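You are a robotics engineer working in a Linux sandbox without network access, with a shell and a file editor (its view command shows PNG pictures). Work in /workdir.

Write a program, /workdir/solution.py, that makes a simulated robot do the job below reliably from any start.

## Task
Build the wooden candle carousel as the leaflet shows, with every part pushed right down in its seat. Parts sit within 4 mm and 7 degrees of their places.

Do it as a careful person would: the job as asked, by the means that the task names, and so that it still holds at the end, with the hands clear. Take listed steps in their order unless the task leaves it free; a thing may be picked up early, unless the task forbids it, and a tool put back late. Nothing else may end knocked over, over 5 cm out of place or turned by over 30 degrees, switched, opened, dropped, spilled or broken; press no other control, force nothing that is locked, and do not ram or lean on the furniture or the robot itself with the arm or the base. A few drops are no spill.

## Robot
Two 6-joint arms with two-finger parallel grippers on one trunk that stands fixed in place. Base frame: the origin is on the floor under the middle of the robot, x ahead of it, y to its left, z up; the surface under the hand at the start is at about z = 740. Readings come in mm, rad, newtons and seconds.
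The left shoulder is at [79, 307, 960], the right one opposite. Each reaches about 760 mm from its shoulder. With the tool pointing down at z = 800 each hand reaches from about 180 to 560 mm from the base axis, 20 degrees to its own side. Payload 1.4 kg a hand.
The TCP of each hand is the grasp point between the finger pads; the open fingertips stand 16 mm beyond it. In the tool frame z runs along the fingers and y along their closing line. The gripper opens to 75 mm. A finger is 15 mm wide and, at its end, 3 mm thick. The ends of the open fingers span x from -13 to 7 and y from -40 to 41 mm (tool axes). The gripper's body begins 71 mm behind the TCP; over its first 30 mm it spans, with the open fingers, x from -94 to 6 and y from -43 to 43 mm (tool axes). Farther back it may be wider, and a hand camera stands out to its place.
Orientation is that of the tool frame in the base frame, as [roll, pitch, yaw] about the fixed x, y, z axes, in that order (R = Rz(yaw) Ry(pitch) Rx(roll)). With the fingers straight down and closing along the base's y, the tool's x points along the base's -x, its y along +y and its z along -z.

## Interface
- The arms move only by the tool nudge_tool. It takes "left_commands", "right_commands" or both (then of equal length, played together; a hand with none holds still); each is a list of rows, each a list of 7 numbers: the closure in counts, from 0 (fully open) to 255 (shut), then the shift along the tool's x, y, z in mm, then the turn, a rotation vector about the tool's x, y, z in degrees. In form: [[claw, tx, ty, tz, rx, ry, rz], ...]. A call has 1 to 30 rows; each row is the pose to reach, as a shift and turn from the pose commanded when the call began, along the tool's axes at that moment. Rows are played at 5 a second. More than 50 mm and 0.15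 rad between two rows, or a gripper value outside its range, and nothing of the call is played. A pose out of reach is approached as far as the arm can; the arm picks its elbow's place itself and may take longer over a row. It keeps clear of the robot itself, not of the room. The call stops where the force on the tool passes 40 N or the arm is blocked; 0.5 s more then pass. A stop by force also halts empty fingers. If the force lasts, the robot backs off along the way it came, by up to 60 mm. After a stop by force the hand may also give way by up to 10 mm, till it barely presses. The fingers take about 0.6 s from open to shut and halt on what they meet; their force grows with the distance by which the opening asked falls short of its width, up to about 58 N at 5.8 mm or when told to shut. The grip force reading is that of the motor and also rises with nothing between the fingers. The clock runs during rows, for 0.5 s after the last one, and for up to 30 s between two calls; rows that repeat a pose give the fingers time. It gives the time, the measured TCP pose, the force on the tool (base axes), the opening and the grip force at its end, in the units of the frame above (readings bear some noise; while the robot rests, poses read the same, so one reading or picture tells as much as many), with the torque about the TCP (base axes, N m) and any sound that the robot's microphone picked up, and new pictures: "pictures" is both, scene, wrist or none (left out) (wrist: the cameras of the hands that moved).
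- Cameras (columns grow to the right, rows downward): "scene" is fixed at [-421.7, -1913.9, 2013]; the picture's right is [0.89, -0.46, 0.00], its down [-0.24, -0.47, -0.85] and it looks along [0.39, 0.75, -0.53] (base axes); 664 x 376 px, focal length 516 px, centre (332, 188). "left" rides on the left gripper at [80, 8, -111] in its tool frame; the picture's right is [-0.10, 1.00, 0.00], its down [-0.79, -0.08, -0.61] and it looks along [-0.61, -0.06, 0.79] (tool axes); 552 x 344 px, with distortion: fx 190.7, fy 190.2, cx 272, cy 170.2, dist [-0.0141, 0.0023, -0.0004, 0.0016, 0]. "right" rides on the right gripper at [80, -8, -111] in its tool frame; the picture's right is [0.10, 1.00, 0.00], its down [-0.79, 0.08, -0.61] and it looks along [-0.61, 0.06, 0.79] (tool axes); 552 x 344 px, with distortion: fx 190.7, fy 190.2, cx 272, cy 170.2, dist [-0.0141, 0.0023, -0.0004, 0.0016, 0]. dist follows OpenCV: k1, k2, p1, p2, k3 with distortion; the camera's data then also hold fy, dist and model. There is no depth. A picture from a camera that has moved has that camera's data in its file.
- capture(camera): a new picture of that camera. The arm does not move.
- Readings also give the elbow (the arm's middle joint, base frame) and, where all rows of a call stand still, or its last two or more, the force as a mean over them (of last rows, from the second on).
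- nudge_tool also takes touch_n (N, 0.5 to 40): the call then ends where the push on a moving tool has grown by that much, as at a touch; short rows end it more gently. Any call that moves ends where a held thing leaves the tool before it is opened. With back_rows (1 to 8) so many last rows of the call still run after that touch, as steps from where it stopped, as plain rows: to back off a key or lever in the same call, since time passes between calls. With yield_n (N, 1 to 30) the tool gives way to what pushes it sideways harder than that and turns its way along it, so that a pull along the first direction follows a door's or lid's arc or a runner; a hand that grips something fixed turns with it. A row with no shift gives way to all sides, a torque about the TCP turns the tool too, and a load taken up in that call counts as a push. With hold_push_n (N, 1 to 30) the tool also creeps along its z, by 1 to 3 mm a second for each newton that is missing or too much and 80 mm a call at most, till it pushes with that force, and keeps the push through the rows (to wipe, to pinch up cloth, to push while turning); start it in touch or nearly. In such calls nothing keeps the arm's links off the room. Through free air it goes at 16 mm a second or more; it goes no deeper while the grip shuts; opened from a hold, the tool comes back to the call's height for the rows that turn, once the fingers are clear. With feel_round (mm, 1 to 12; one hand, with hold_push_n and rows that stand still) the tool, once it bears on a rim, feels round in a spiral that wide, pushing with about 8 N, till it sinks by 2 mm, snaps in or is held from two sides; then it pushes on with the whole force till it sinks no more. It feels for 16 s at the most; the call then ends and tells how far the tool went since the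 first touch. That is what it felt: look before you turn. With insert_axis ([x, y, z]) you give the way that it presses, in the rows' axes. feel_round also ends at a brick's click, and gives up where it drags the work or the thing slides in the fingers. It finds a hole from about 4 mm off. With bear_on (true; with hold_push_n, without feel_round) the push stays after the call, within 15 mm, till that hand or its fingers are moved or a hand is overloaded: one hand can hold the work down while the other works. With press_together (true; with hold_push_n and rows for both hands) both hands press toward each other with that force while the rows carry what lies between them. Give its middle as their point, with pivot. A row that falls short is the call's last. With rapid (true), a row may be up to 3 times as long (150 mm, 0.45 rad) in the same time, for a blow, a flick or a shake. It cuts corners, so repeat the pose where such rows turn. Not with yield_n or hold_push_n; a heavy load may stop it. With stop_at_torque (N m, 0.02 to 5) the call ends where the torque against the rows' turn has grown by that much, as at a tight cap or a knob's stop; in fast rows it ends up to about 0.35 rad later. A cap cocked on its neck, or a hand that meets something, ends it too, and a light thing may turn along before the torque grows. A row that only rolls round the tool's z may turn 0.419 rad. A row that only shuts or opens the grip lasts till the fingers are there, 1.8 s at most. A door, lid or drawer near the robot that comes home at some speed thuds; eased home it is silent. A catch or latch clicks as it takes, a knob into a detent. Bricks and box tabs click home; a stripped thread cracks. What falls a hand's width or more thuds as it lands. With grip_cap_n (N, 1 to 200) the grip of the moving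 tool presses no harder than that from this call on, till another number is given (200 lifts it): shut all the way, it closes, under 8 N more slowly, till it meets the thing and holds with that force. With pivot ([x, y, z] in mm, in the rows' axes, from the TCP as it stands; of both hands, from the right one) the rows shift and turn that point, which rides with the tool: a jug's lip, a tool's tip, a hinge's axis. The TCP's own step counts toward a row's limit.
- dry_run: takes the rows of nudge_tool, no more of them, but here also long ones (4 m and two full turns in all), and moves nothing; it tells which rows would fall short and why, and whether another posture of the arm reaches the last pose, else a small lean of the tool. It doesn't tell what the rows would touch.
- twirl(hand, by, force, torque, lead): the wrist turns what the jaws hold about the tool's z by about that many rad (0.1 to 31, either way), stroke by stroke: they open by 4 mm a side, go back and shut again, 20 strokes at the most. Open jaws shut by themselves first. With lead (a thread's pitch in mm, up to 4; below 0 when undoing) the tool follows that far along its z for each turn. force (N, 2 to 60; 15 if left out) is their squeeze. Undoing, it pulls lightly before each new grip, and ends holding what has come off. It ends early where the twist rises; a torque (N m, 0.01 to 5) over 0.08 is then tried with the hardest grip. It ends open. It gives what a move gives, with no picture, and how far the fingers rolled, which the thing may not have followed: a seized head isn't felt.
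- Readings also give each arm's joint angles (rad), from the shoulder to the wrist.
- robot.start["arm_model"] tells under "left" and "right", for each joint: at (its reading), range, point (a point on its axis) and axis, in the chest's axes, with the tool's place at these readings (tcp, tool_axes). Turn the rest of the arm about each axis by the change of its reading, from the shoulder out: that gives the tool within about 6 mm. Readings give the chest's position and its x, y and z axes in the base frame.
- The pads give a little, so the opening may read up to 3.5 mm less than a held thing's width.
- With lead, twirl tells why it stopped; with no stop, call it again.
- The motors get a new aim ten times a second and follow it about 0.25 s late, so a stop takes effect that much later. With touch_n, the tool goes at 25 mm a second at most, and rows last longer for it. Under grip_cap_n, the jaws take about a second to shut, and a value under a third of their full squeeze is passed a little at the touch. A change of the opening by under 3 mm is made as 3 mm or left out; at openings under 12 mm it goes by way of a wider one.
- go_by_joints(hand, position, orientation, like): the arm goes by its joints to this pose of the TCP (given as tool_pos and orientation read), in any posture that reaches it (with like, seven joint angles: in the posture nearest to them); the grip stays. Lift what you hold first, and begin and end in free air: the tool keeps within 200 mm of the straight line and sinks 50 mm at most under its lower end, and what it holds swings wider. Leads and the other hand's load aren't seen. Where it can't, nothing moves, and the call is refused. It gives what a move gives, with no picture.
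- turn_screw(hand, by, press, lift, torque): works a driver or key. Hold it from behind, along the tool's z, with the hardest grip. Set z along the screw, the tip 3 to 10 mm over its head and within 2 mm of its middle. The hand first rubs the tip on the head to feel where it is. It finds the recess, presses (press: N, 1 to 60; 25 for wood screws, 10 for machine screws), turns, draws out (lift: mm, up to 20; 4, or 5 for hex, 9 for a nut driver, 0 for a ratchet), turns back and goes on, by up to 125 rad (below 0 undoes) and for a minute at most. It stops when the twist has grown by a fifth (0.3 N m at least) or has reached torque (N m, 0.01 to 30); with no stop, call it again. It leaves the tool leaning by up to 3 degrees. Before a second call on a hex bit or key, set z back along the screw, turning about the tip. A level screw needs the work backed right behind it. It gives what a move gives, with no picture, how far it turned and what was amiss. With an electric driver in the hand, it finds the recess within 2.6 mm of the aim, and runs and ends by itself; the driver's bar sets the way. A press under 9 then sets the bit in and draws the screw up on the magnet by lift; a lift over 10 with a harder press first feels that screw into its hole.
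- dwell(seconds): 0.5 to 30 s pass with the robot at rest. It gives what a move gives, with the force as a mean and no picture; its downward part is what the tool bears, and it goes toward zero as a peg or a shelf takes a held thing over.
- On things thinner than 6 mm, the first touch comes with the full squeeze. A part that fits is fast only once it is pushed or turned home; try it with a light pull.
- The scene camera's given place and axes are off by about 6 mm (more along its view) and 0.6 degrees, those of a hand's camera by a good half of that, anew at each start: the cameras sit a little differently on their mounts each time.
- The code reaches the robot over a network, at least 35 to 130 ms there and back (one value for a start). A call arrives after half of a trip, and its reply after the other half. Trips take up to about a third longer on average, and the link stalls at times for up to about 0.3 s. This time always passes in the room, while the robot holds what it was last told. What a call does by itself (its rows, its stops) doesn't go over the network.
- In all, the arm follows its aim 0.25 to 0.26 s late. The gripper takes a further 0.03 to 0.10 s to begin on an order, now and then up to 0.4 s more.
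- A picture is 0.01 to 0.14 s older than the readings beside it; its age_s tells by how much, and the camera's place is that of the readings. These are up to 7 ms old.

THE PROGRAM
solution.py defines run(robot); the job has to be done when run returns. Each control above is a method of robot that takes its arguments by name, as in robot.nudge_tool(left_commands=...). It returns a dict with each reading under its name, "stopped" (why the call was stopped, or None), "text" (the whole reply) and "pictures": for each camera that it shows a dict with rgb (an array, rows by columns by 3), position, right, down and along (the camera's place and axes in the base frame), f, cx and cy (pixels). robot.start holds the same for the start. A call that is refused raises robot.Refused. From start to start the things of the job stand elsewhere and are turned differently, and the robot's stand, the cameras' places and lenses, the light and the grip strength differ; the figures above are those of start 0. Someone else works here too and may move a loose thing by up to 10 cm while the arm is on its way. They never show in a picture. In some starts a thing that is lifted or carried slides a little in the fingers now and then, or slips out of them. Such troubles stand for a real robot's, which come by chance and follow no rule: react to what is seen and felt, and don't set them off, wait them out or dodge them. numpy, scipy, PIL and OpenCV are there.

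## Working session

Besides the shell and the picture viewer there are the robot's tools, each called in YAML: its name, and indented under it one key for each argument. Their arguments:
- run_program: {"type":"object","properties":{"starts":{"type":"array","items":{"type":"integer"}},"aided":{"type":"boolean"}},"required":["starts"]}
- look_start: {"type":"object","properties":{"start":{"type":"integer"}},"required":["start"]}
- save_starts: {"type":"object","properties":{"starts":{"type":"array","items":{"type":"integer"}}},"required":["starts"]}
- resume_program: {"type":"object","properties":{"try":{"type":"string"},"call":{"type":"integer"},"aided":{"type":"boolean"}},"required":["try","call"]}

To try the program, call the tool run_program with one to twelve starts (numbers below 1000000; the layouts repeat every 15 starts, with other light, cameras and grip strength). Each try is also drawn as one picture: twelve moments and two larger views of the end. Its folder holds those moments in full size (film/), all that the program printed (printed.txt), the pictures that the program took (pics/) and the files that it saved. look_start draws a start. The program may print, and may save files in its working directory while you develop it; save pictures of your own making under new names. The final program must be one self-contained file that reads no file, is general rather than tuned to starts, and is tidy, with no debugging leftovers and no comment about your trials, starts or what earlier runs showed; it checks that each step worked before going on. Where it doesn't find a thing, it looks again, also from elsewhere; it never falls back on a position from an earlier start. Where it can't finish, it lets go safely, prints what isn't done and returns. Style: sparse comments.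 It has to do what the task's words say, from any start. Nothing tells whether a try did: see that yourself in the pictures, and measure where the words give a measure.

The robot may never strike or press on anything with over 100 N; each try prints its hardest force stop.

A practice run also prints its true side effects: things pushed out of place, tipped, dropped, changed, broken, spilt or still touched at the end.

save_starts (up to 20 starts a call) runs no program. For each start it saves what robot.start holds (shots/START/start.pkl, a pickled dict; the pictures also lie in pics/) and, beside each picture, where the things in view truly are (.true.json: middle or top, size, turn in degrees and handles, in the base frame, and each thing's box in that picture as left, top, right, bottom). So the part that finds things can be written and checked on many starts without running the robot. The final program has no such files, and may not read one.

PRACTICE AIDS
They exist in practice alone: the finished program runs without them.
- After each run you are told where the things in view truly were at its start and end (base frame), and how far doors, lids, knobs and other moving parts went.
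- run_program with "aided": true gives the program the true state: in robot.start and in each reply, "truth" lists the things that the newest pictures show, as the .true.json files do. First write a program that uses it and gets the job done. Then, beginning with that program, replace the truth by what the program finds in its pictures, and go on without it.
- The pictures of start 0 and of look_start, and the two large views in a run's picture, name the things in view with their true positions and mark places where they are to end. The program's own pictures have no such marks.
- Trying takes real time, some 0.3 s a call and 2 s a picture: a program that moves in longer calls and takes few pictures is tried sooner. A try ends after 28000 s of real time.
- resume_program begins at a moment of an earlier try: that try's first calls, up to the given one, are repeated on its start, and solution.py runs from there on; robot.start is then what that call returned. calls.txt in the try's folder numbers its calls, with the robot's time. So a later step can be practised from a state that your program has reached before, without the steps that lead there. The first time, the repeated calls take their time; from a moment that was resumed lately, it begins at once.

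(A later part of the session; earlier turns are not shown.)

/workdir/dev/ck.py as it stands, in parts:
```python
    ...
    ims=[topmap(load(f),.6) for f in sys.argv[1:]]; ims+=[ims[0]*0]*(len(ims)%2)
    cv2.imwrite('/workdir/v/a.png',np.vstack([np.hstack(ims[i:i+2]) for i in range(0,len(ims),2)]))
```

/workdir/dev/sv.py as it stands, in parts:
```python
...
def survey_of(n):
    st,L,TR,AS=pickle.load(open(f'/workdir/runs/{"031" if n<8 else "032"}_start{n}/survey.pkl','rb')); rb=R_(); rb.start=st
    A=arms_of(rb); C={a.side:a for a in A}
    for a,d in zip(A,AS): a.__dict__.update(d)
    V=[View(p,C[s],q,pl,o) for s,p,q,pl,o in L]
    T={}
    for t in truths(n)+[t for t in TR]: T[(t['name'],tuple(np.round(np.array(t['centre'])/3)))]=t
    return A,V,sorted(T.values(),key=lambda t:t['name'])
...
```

```bash
cd /workdir; cat /tmp/allk.txt | cut -c1-190; grep -v "## ck" runs/033_start7/log.txt | cut -c1-140 | sed -n '1,60p'
```

```text
The carousel is built.;8 t 998 cpu 80 {'spin': 1, 'turn': 1, 'tree': 3, 'pill': 2, 'cand': 4, 'cros': 3, 'hub': 1, 'vane': 8} trouble 0 tight 0;
The carousel is built.;9 t 1083 cpu 93 {'spin': 1, 'turn': 1, 'tree': 3, 'pill': 2, 'cand': 4, 'cros': 5, 'hub': 1, 'vane': 11} trouble 4 tight 1;
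The carousel is built.;11 t 1019 cpu 76 {'trou': 0, 'spin': 1, 'turn': 1, 'tree': 4, 'pill': 2, 'cand': 4, 'cros': 5, 'hub': 1, 'vane': 8} trouble 0 tight 0;
The carousel is built.;10 t 1079 cpu 110 {'trou': 0, 'spin': 1, 'turn': 1, 'tree': 3, 'pill': 2, 'cand': 4, 'cros': 2, 'hub': 2, 'vane': 12} trouble 0 tight 0;
The carousel is built.;12 t 1120 cpu 115 {'trou': 0, 'spin': 1, 'turn': 1, 'tree': 4, 'pill': 2, 'cand': 4, 'cros': 2, 'hub': 1, 'vane': 11} trouble 0 tight 0;
The carousel is built.;13 t 1098 cpu 98 {'trou': 0, 'spin': 1, 'turn': 1, 'tree': 4, 'pill': 2, 'cand': 4, 'cros': 3, 'hub': 2, 'vane': 8} trouble 0 tight 0;
The carousel is built.;14 t 1046 cpu 100 {'trou': 0, 'spin': 1, 'turn': 2, 'tree': 3, 'pill': 2, 'cand': 4, 'cros': 1, 'hub': 2, 'vane': 9} trouble 0 tight 0;
  81.7 base right c7.8 w18 at [ 0. -2. 40.] tilt 7->7 from [ 441. -200.  739.] to [ 326. -179.  739.] [2.4] [5.5 0. ]
  81.7 grasp base right c7.8 w18 at [ 0. -2. 40.] tilt 7->7 from [ 441. -200.  739.] to [ 326. -179.  739.]
 116.4     see#1 29 base 0.73
 117.8     see#2 30 base 0.65
 128.8   at grasp [ 0.2 -0.1  0.9  0.2 -0.4 -0.3]
 131.1   width 16.8 of 17.8
 141.6     see#3 31 base 0.65
 141.6 direct right c2.3 w8 at [  1.  -1. 130.] tilt 31->30 from [465.  76. 743.] to [ 336. -177.  744.]
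 141.6 grasp spindle right c2.3 w8 at [  1.  -1. 130.] tilt 31->30 from [465.  76. 743.] to [ 336. -177.  744.]
 149.3     see#4 32 rack 0.60 spin 0.72 pill 0.61 pill 0.66
 151.2     see#5 33 rack 0.70 spin 0.73 pill 0.61 pill 0.57 cand 0.70 cand 0.72
 160.4   at grasp [ 0.1 -0.8 -1.1 -0.7  0.1  0.2]
 162.8   width 6.8 of 7.8
 164.4     see#6 34 spin* 0.71
 164.4   in hand [ 0.  -0.5 -0.7 -0.9 -0.9 -0.2] 6.8
 164.4 seat spindle [ 336.2 -176.9  743.7] 0.0
 170.0     see#7 35 base 0.74 spin* 0.71
 171.9     see#8 36 base 0.63 spin* 0.73
 173.5     see#9 37 base 0.62 spin* 0.76
 183.8    touch [ 0.4 -0.2  0.6] [-0.7  0.7  0.3] Fz 1.9 w 6.8
 185.3    slid [-1.  -0.5 -0.6] [-0.4 -0.1  0.1] Fz 5.7 w 6.8
 187.7    inside [ 2.9  1.2 -6.9] [8.  2.4 0. ] Fz 6.2 w 6.8
 190.3    pressed [ 3.  -1.3 -0.4] [-0.3 -0.5  0.1] Fz 11.8 w 6.8
 191.3     see#10 38 base 0.61 spin* 0.73
 191.3    eased [ 0.9 -0.1 -0.3] [-0.3  0.6 -0.2] Fz -0.0 w 6.8
 195.3     see#11 39 base 0.61 spin 0.75
 195.3   released [ 0.  -0.3 -0.5] [-0.8  0.7 -0.1]
 195.3 direct left c4.8 w24 at [-4.  7. 29.] tilt 59->58 from [657. 164. 740.] to [ 337. -178.  783.]
 195.3 grasp turntable left c4.8 w24 at [-4.  7. 29.] tilt 59->58 from [657. 164. 740.] to [ 337. -178.  783.]
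 205.6     see#12 40 turn 0.50
 207.2     see#13 41 turn 0.46 hub 0.30
 221.1   at grasp [ 0.4 -0.4  0.3 -1.1 -0.7 -1. ]
 223.5   width 21.2 of 23.8
 225.1     see#14 42 turn* 0.34
 225.1   in hand [ 0.8 -1.7 -0.  -1.  -0.5 -1.7] 21.2
 225.1 seat turntable [ 337.6 -177.4  782.7] 1.2
 230.5     see#15 43 turn* 0.33 spin 0.77
 232.3     see#16 44 turn* 0.32 spin 0.76
 233.9     see#17 45 turn* 0.31 spin 0.70
 235.3    over [ 0.3 -0.1  5.2] [-0.3 -0.2  0.2] Fz 0.1 w 21.2
 236.9    sunk [-0.9 -0.9 -8.5] [1.  0.6 0. ] Fz 1.4 w 21.2
 242.7    pressed [ 0.8 -1.7  1.6] [-0.5 -0.1 -0.3] Fz 7.6 w 21.2
 243.9     see#18 46 turn* 0.35 spin 0.73
 243.9    eased [ 1.1 -0.7  2.4] [-0.4 -0.1 -0.1] Fz 0.6 w 21.2
 246.5    pressed [ 1.2 -0.8  1.6] [-0.6 -0.1 -0.2] Fz 5.7 w 21.2
 247.7     see#19 47 turn* 0.34 spin 0.74
 247.7    eased [ 1.1 -0.   2.2] [-0.5 -0.3  0.5] Fz 0.5 w 21.2
 250.5    pressed [ 1.6 -1.7  1.8] [-0.7  0.1 -0. ] Fz 6.6 w 21.2
 251.7     see#20 48 turn* 0.34 spin 0.75
 251.7    eased [ 1.  -0.1  2.3] [-0.5  0.1  0.2] Fz 0.6 w 21.2
 255.9     see#21 49 spin 0.74 turn 0.29
 255.9   released [ 0.2 -0.3  2.5] [-0.7 -0.3  2.8]
 255.9     see#22 50 base 0.40 turn 0.27 spin 0.73
 255.9 look for turntable [ 337.7 -177.9  797.9]
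 273.2     see#23 51 turn 0.60
 273.2 TROUBLE Trouble('a thing had to be looked for')
 274.9 grasp turntable left c0.2 w24 at [-2.  7. 25.] tilt 68->68 from [ 338. -178.  784.] to [ 338. -178.  784.]
 289.4     see#24 52 base 0.44 turn 0.40 spin 0.67
 291.3     see#25 53 base 0.44 turn 0.26 spin 0.72
 300.8   at grasp [-0.3 -0.   0.2  0.  -0.1 -0.3]
```

```bash
cd /workdir; grep -v "## ck" runs/033_start7/log.txt | cut -c1-120 | sed -n '61,400p' | grep -v "touch \|slid \|^.......direct" | awk '{$1=$1};1' | head -120
```

```text
303.2 width 21.6 of 23.8
303.2 see#26 54 turn* 0.21
303.2 in hand [ 2.4 -6.8 -0.9 -2.5 0. 5.3] 21.6
303.2 TROUBLE Trouble("the thing isn't in the hand as it should be")
305.1 see#27 55 turn* 0.21
305.1 seat turntable [ 337.2 -177.6 782.7] engaged
306.8 pressed [ 1.4 -1. 0.7] [-0.1 0.2 -0.4] Fz 2.7 w 21.6
308.0 see#28 56 turn* 0.22 spin 0.62
308.0 eased [1.4 1. 1.4] [-0.1 0.1 -0.3] Fz 1.1 w 21.6
312.2 see#29 57 spin 0.76 turn 0.28
312.2 released [ 1.4 -0.6 1.3] [ 0.9 0.2 -0.5]
312.2 grasp tree left c0.6 w21 at [-2. 3. 33.] tilt 45->44 from [331. 114. 740.] to [ 319. -149. 785.]
321.2 see#30 58 rack 0.63 tree 0.76 tree 0.48 pill 0.47 pill 0.49 cand 0.70
323.4 see#31 59 rack 0.54 tree 0.53 tree 0.50 pill 0.46 pill 0.53 cand 0.59
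329.7 at grasp [ 1.1 0.2 0.8 -0.1 -0.3 -0.1]
332.3 width 24.0 of 21.2
333.8 see#32 60 tree* 0.49
333.8 in hand [-0.5 -0. 0.6 0.3 -1.8 -0.9] 24.0
333.8 seat tree [ 319.1 -149.6 784.8] 0.0
337.0 see#33 61 base 0.54 tree* 0.60 spin 0.57 turn 0.45
339.0 see#34 62 tree* 0.45 spin 0.70 turn 0.38
340.8 see#35 63 tree* 0.49 spin 0.73 turn 0.36
347.6 inside [ -2.5 2.7 -10.5] [ 5.9 -7.3 0.2] Fz 3.3 w 23.6
348.9 pressed [-2.1 -0.1 -3.5] [0.1 0.6 0.1] Fz 6.8 w 23.6
350.1 see#36 64 tree* 0.41 spin 0.78 turn 0.30
350.1 eased [ 0. -0.2 0.1] [-0. 0.8 3.9] Fz 0.5 w 23.6
354.4 see#37 65 spin 0.67 turn 0.26 tree 0.51
354.4 released [0.1 0. 0.5] [0.3 0.1 3.9]
354.4 grasp tree right c1.7 w15 at [-2. -4. 47.] tilt 53->52 from [357. 201. 739.] to [ 323. -209. 785.]
376.6 see#38 66 rack 0.76 tree 0.74 pill 0.51 cand 0.67 cand 0.70
378.2 see#39 67 rack 0.67 tree 0.74 pill 0.48 cand 0.67 cand 0.73
384.3 at grasp [-0.2 0.6 1. -0.1 -0.2 -0.2]
386.9 width 17.2 of 15.4
388.5 see#40 68 tree* 0.76
388.5 in hand [0.1 0.2 0.5 1. 0.8 0.2] 17.2
388.5 seat tree [ 323.2 -209. 784.9] 0.3
395.1 see#41 69 base 0.67 tree* 0.78 spin 0.62 turn 0.61 tree 0.75
397.3 see#42 70 tree* 0.67 spin 0.61 turn 0.58 tree 0.69
399.0 see#43 71 tree* 0.74 spin 0.54 turn 0.61 tree 0.72
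408.6 inside [-0.6 5.9 -9.3] [5.8 8.6 0.5] Fz -1.1 w 17.2
410.0 pressed [-1.3 3.3 -3.4] [ 0.2 0.9 -0. ] Fz 5.0 w 17.2
411.0 see#44 72 tree* 0.68 spin 0.73 turn 0.53 tree 0.51
411.0 eased [-4.6 0. -4.3] [ 1.6 -1.1 6. ] Fz 0.8 w 17.2
415.2 see#45 73 spin 0.63 turn 0.57 tree 0.60 tree 0.54
415.2 released [ 3.1 -5. -5.1] [ 0.1 -1.2 9.2]
415.2 see#46 74 base 0.62 tree 0.65 spin 0.61 turn 0.55 tree 0.56
415.2 TROUBLE Trouble("it doesn't sit right")
417.9 grasp tree left c2.6 w15 at [-1. 4. 47.] tilt 53->55 from [586. -56. 740.] to [ 373. -182. 786.]
431.7 see#47 75 rack 0.58 cros 0.56 tree 0.77 pill 0.39 cand 0.58
433.8 see#48 76 rack 0.54 cros 0.37 tree 0.73 pill 0.32 cand 0.51
443.9 at grasp [ 0.1 -0.4 0.4 -0.8 0.4 -0.5]
446.5 width 17.6 of 15.4
448.8 REPLY ['stopped in row 5 (left hand): the held thing left the tool; the commanded pose is now the measured one']
448.8 TROUBLE Stopped('stopped in row 5 (left hand): the held thing left the tool; the commanded pose is now the measur
450.3 look for tree [584.3 -57.6 750. ]
462.3 found 1 0.64 [572.5 -8.2 750.6]
462.3 see#49 77 tree 0.69
462.3 grasp tree right c3.0 w21 at [-2. -7. 34.] tilt 60->58 from [ 320. -204. 783.] to [ 317. -199. 788.]
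473.7 see#50 78 base 0.64 tree 0.77 spin 0.60 turn 0.60 tree 0.59
475.8 see#51 79 base 0.54 tree 0.68 spin 0.66 turn 0.48 tree 0.61
484.9 at grasp [-0.3 -0.3 -0.2 0.2 -0.1 -0.2]
487.5 width 22.4 of 21.2
489.1 see#52 80 tree* 0.66
489.1 in hand [ 0.2 1.8 -0.1 0.9 -0.9 0.6] 22.4
489.1 seat tree [ 315.9 -198.4 789.1] 0.6
491.0 see#53 81 base 0.67 tree* 0.73 spin 0.80 turn 0.45 tree 0.74
493.2 see#54 82 tree* 0.74 turn 0.42 tree 0.67
495.0 see#55 83 tree* 0.62 spin 0.73 turn 0.48 tree 0.60
509.7 inside [ 4.8 -0.8 3.2] [-2.6 -8.6 -0.4] Fz 14.5 w 22.0
513.2 see#56 84 tree* 0.56 spin 0.52 turn 0.50
526.8 inside [11.3 -2. 3.5] [-4.4 1.2 23.5] Fz 325.8 w 22.0
530.3 TROUBLE Stopped('the arm fell short')
531.9 see#57 85 tree* 0.65
531.9 seat tree [ 368.6 -189.1 784.6] 2.0
534.3 see#58 86 base 0.20 tree* 0.66
534.3 look for base [ 337.5 -154.3 760.3]
534.3 found 0 0.42 [ 337.2 -131.2 757.3]
549.6 see#59 87 base 0.24
549.6 found 1 0.5 [ 337.4 -131.6 757.2]
559.7 see#60 88 base 0.33
559.7 found 2 0.53 [ 337.3 -131.8 757.4]
559.7 see#61 88 base 0.70 spin 0.74 turn 0.53 tree 0.26
559.7 TROUBLE Trouble('a thing had to be looked for')
565.3 see#62 89 tree* 0.53
565.3 seat tree [ 348.9 -160.4 784.1] 0.8
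569.3 see#63 90 base 0.69 tree* 0.72 spin 0.71 turn 0.49 tree 0.25
571.6 see#64 91 tree* 0.74 turn 0.33
573.4 see#65 92 tree* 0.70 turn 0.43 tree 0.33
588.3 inside [-1.1 -3.5 -5.7] [ 4.1 -9.3 0.1] Fz 2.6 w 22.0
589.6 pressed [-1.1 -2.7 1.6] [ 0.2 -0.4 -0.4] Fz 7.7 w 22.0
590.6 see#66 93 tree* 0.71 turn 0.42
590.6 eased [-19.9 24.6 5.4] [ -5.9 -2.6 -48.1] Fz 1.6 w 22.0
590.6 TROUBLE Trouble('out of reach')
592.6 see#67 94 tree* 0.74
592.6 seat tree [ 309.9 -146.2 785.1] 1.1
595.9 see#68 95 base 0.59 tree* 0.61 spin 0.54 turn 0.51 tree 0.62
595.9 TROUBLE Trouble("the seat doesn't suit the grip any more")
598.0 see#69 96 tree* 0.64
598.0 set down tree [602.5 -97.9 750.1] 17.4
601.9 see#70 97 cros 0.87 tree 0.59 tree* 0.59
610.1 see#71 98 cros 0.56 tree 0.62 tree 0.79
610.1 grasp tree right c1.0 w21 at [-2. -3. 33.] tilt 45->46 from [604. -99. 740.] to [ 352. -161. 784.]
614.6 see#72 99 cros 0.80 tree 0.68 tree 0.74
616.2 see#73 100 cros 0.77 tree 0.60 tree 0.76
625.1 at grasp [ 0.4 -0.1 -0. 0.2 -0.9 -0.6]
627.7 width 23.2 of 21.2
629.3 see#74 101 tree* 0.59
629.3 in hand [ 0.3 0.5 -0.1 1.6 0.8 -0.8] 23.2
629.3 seat tree [ 351.8 -161.1 784. ] 0.6
634.1 see#75 102 base 0.76 tree* 0.78 spin 0.68 turn 0.47 tree 0.83
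636.1 see#76 103 tree* 0.72 turn 0.66
637.9 see#77 104 tree* 0.79 turn 0.66
646.5 inside [ -1.6 -0.7 -10. ] [ 1.5 -9.5 0.4] Fz 1.1 w 22.4
647.9 pressed [-0.9 0.8 -2. ] [-0.6 0.1 0.1] Fz 5.7 w 22.4
648.9 see#78 105 tree* 0.81 turn 0.60
648.9 eased [-15.3 10.2 -3. ] [ 3.7 1. -22.3] Fz 0.9 w 22.4
653.1 see#79 106 spin 0.79 turn 0.61 tree 0.85
653.1 released [ -5.8 -17.1 -2.5] [ 5.1 1.6 -21.1]
653.1 see#80 107 base 0.60 tree 0.85 spin 0.79 turn 0.67
653.1 TROUBLE Trouble("it doesn't sit right")
```

```bash
cd /workdir; cat > dev/ss.py <<'E'
# ss.py run height cols n1 n2 ..: sheet of overlays, cropped round the marks -> v/a.png
import sys,cv2,numpy as np,glob
run=glob.glob('/workdir/runs/'+sys.argv[1].replace(':','_start'))[0]; H,cols=int(sys.argv[2]),int(sys.argv[3]); ims=[]
for n in sys.argv[4:]:
    im=cv2.imread(f'{run}/s{int(n.rstrip("f")):04d}.jpg')
    if not n.endswith('f'): im=im[150:688,230:880]
    s=H/im.shape[0]; im=cv2.resize(im,None,fx=s,fy=s,interpolation=cv2.INTER_AREA if s<1 else cv2.INTER_CUBIC); cv2.putText(im,n,(3,16),0,.6,(0,255,255),1); ims.append(np.pad(im,((0,2),(0,2),(0,0))))
R=[np.hstack(ims[i:i+cols]) for i in range(0,len(ims),cols)]; W=max(r.shape[1] for r in R)
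cv2.imwrite('/workdir/v/a.png',np.vstack([np.pad(r,((0,0),(0,W-r.shape[1]),(0,0))) for r in R]))
E
python3 dev/ss.py 033:7 538 3 13 14 17 20 21 23
```

```text
(no output)
```

View /workdir/v/a.png

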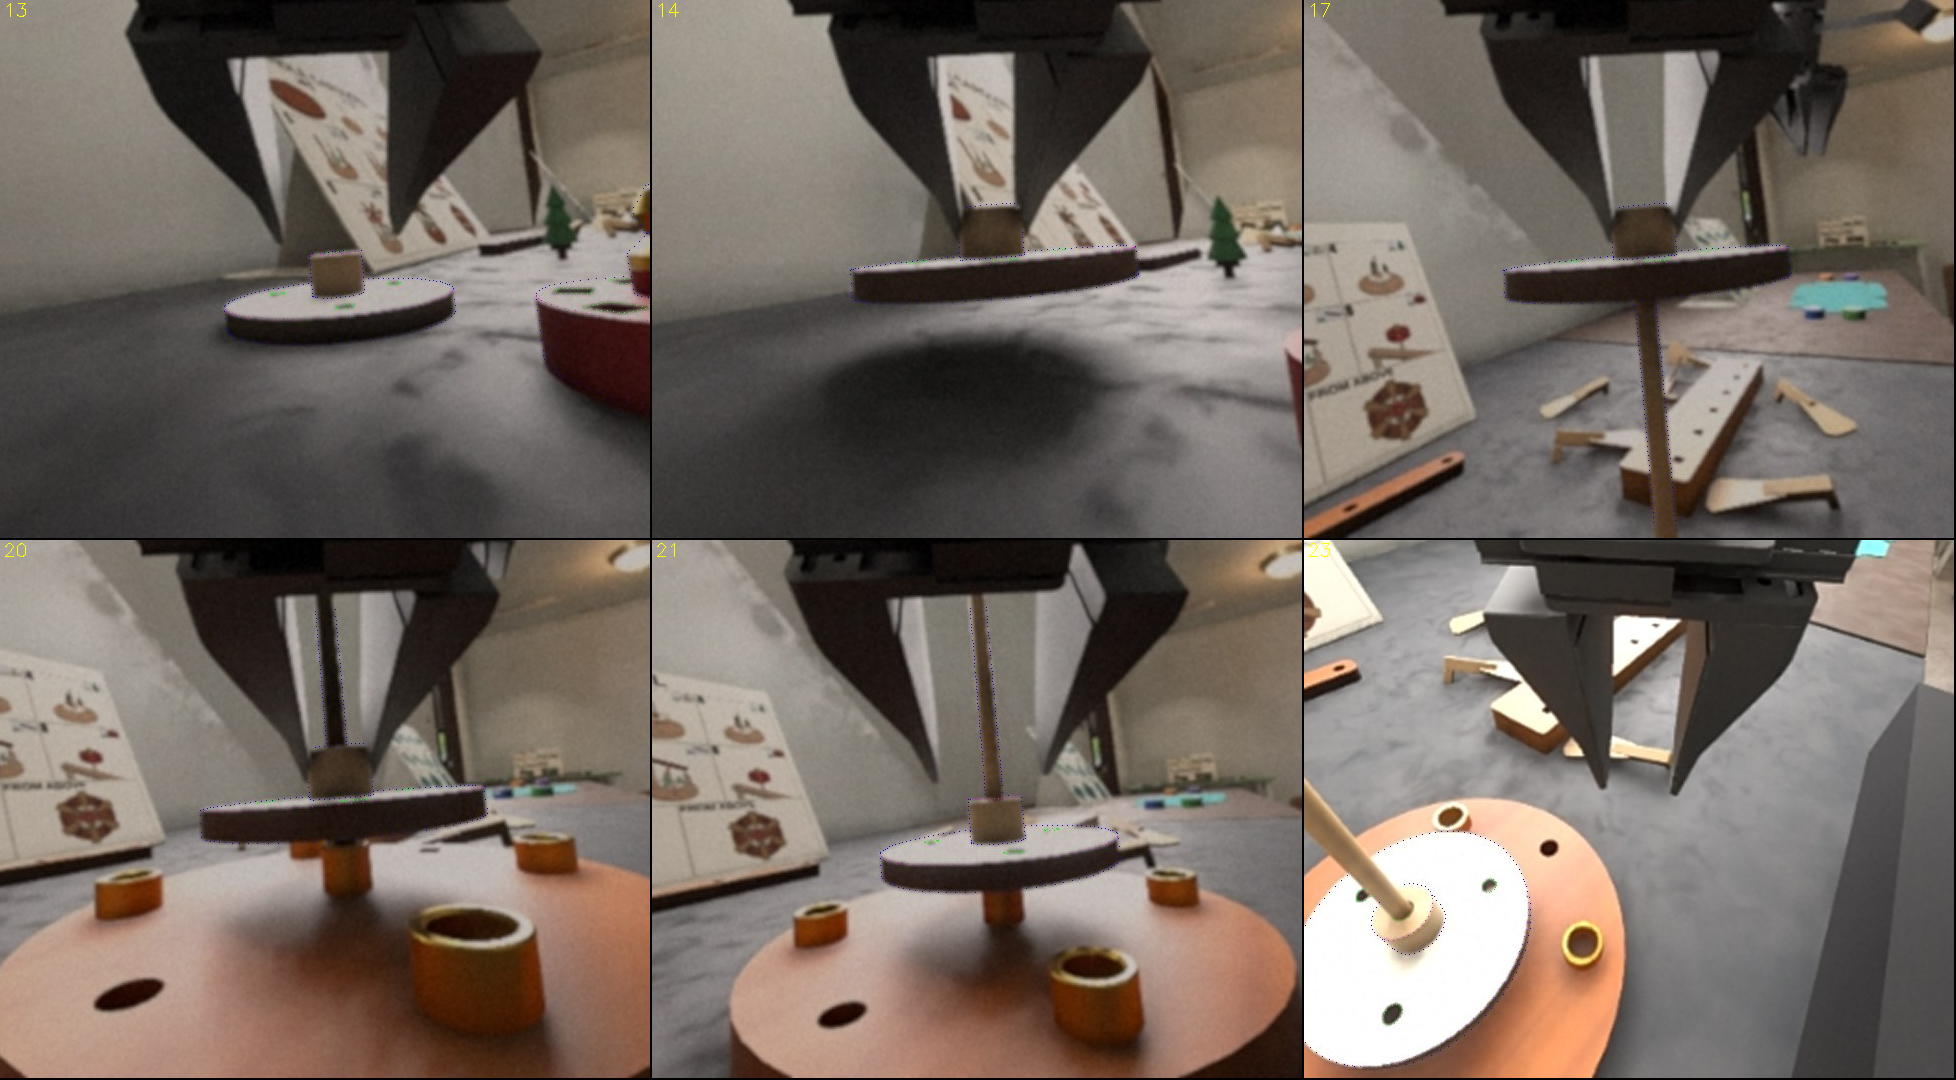

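```bash
cd /workdir; ls; wc -l src/*.py dev/*.py; cat dev/trace.py; cat dev/build.py
```

```text
dev
pics
runs
shots
solution.py
src
start0
v
    96 src/00_head.py
   181 src/05_shape.py
   125 src/10_arm.py
   152 src/12_motion.py
    94 src/15_parts.py
   138 src/20_view.py
    99 src/30_calib.py
   132 src/35_fit.py
   153 src/40_world.py
   151 src/45_room.py
   156 src/50_grasps.py
   101 src/55_plan.py
    30 src/60_survey.py
   231 src/62_find.py
    80 src/64_move.py
   174 src/66_look.py
   222 src/70_handle.py
   222 src/75_seat.py
   203 src/80_job.py
    13 dev/an1.py
    31 dev/an2.py
    51 dev/an3.py
    63 dev/an4.py
    59 dev/an5.py
    79 dev/an6.py
    13 dev/an7.py
    12 dev/an8.py
    15 dev/build.py
    21 dev/cam.py
    25 dev/ck.py
    12 dev/cl.py
    56 dev/closeups.py
    70 dev/dims.py
     6 dev/ed.py
    29 dev/fake.py
     6 dev/fake2.py
    15 dev/hand1.py
    41 dev/kin.py
    41 dev/kinsim.py
    15 dev/ld.py
    28 dev/lib0.py
    46 dev/lib1.py
   222 dev/lib2.py
    19 dev/maps.py
    26 dev/mk7.py
    12 dev/mont.py
    13 dev/plot.py
     8 dev/r0.py
    21 dev/r1.py
    21 dev/rect.py
   118 dev/sfm.py
    10 dev/sh.py
     9 dev/ss.py
    19 dev/sv.py
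     9 dev/t_board.py
    11 dev/t_cal.py
    21 dev/t_find.py
    11 dev/t_holds.py
    15 dev/t_plan.py
    13 dev/t_plan2.py
    15 dev/top.py
    13 dev/topv.py
    87 dev/trace.py
    12 dev/truths.py
    17 dev/vis.py
    15 dev/x_trees.py
  4224 total
import sys,os,pickle,time,traceback
np.set_printoptions(suppress=True,linewidth=200,precision=1)
JOB=None; LAST=[None]; MAXTROUBLE=int(open('/workdir/dev/maxtrouble').read()); LOG=open(globals().get('LOGNAME','log.txt'),'w',buffering=1); COUNT=collections.Counter()
def now(): return max(a.reply['time'] for a in JOB.arms) if JOB else 0
def note(*a): COUNT['trouble']+=a[0]=='TROUBLE'; print('%6.1f'%now(),*[round(x,2) if isinstance(x,(float,np.floating)) else x for x in a],file=LOG)
def show(p,t):
    if not p.arm: return 'none'
    ti=lambda T:f'{np.arccos(min(-T[2,2],1))/DEG:.0f}'
    return f'{p.arm.side} c{p.cost:.1f} w{p.width:.0f} at {p.grasp[:3,3].round()} tilt {ti(t.place@p.grasp)}->{ti(p.goal@p.grasp)} from {t.place[:3,3].round()} to {p.goal[:3,3].round()}'
def overlay(v,things,bodies,s=2):
    im=cv2.resize(v.rgb[...,::-1],None,fx=s,fy=s,interpolation=cv2.INTER_CUBIC)
    for t in things:
        o=Outline(v,*t.body,[b for b in bodies if not (b[0] is t.part and np.allclose(b[1],t.place))],2)
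        for p,k in zip((o.uv+.5)*s-.5,o.kind): im[int(round(p[1])),int(round(p[0]))]=[(255,0,0),(0,255,0),(255,0,255)][k]
    return im[::-1,::-1].copy()
def state(job):
    w=job.world; ix=lambda h:None if h is None else h.side if isinstance(h,Arm) else w.things.index(h)
    return dict(span=w.span,P=w.P.copy(),clutter=w.clutter,postures=w.postures,time=now(),job={k:v for k,v in job.__dict__.items() if k not in('arms','world')},
        arms=[{k:copy.copy(getattr(a,k)) for k in('error','cast','q','aim','play','bias','load','claw','opening')} for a in w.arms],
        things=[(t.part.name,ix(t.holder),{k:v for k,v in t.__dict__.items() if k not in('part','holder')}) for t in w.things])
def restore(job,D):
    job.world=w=World(job.arms,D['P']); w.clutter=D['clutter']; w.span=D['span']; w.postures=D['postures']; parts={p.name:p for p in KIT}; job.__dict__.update(D['job'])
    for a,d in zip(job.arms,D['arms']): a.__dict__.update(d)
    for n,h,d in D['things']: w.things.append(Thing(parts[n],None,None,0)); w.things[-1].__dict__.update(d)
    for t,(n,h,d) in zip(w.things,D['things']): t.holder=None if h is None else job.arms[SIDES.index(h)] if isinstance(h,str) else w.things[h]
def seen(self,views,scores):
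    COUNT['seen']+=1; n=COUNT['seen']; v=views[-1]; v.update()
    note('    see#%d'%n,getattr(v,'number',''),' '.join(f'{t.part.name[:4]}{"*" if isinstance(t.holder,Arm) else ""} {s:.2f}' for t,s in scores.items()))
    cv2.imwrite('s%04d.jpg'%n,overlay(v,list(scores),self.world.bodies()),[1,88])
def where(self,tag,thing,T,point=ORIGIN):
    a=thing.holder; d=apply(thing.place,point)-apply(T,point); x=[]
    if isinstance(a,Arm):
        side=unit(a.place[:3,1]*[1,1,0]); d=np.array([np.cross(side,UP),side,UP])@d
        x=['Fz',round(np.linalg.lstsq(a.jacobian(a.q)[:3].T/(STIFFNESS*DRAG)[:,None],(a.q-a.aim-a.bias)/DRAG,rcond=None)[0][2],1),'w',a.opening]
    note(tag,d,offset(thing.place,T)[3:]/DEG,*x)
def checkpoint(self):
    COUNT['ck']+=1; pickle.dump(state(self),open('ck%03d.pkl'%COUNT['ck'],'wb')); note('## ck',COUNT['ck'],'cpu %.0f'%time.process_time())
    if COUNT['trouble']>MAXTROUBLE or os.path.exists('STOP') or os.path.exists('../STOP'): raise SystemExit
Watcher.seen=seen; Fitter.where=where; Job.checkpoint=checkpoint
_view=Arm.view
def view_(self):
    v=_view(self); COUNT['view']+=1; v.number=COUNT['view']
    if JOB.world is not None:
        D=state(JOB); D['P']=D['P'].astype(np.float32); D['clutter']=None
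        pickle.dump((D,self.side,dict(rgb=cv2.imencode('.png',v.rgb)[1],f=v.lens[0],fy=v.lens[1],cx=v.lens[2],cy=v.lens[3],dist=v.dist),LAST[0]),open('v%04d.pkl'%v.number,'wb'))
    return v
Arm.view=view_
_read=Arm.read
def read_(self,reply):
    _read(self,reply); odd=[l for l in reply.get('text','').split('\n') if not l.startswith(('left','right','time','chest','truth')) and l.strip()]
    if odd and self.side=='right' and self.other: note('REPLY',str(odd)[:300])
Arm.read=read_
_way=Room.way
def way_(self,start,goal,opening,held,m):
    t=time.process_time(); r=_way(self,start,goal,opening,held,m)
    if r is None:
        Q=np.array([start,goal]); T=self.arm.hand(Q); note("NOWAY",m,self.arm.side,T[:,:3,3].ravel().round(),'f',self.fingers(T,opening),'b',self.body(T),'l',self.links(Q),'h',held and self.load(held.part,T@held.local),'slack',100*self.arm.ik(self.arm.fk(Q))[1])
        COUNT['noway']+=1; pickle.dump((state(JOB),self.arm.side,start,goal,opening),open('noway%d.pkl'%COUNT['noway'],'wb'))
    return r
Room.way=way_
_run=run
def run(robot):
    global JOB
    if RESUME:
        st=pickle.load(open(os.path.dirname(RESUME)+'/start.pkl','rb'))
        for k in ('arm_model','chest position'): robot.start[k]=st[k]
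    pickle.dump({k:v for k,v in robot.start.items() if k!='pictures'},open('start.pkl','wb'))
    if hasattr(robot,'capture'):
        class Spy:
            def __getattr__(s,k): return getattr(real,k)
            def capture(s,**k): r=real.capture(**k); LAST[0]=r.get('truth'); return r
        real,robot=robot,Spy()
    _init=Job.__init__
    def init(self,robot):
        global JOB
        _init(self,robot); JOB=self
    Job.__init__=init
    if RESUME:
        def start(self):
            restore(self,pickle.load(open(RESUME,'rb')))
            for a in self.arms:
                if abs(a.motor_angles(robot.start)-a.q).max()>.003: note('resume mismatch',a.side,a.motor_angles(robot.start)-a.q)
        Job.start=start
    try: _run(robot)
    except SystemExit: print('stopped by file')
    except BaseException: note(traceback.format_exc()); print(traceback.format_exc()[-600:])
    note('END cpu %.0f'%time.process_time())
# build.py final | dev [resume-state.pkl]
import sys,glob,re
def source(dev):
    out=[]
    for f in sorted(glob.glob('/workdir/src/*.py')):
        for l in open(f).read().split('\n'):
            if l.lstrip().startswith('#D '):
                if dev: out.append(l.replace('#D ','',1))
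            else: out.append(l)
        out.append('')
    return re.sub(r'\n{4,}','\n\n\n','\n'.join(out)).rstrip('\n')+'\n'
if __name__=='__main__':
    dev=sys.argv[1]!='final'; s=source(dev)
    if dev: s+='\n\nRESUME=%r\n'%(sys.argv[2] if len(sys.argv)>2 else None)+open('/workdir/dev/trace.py').read()
    compile(s,'solution.py','exec'); open('/workdir/solution.py','w').write(s); print(len(s.split('\n')),'lines')
```

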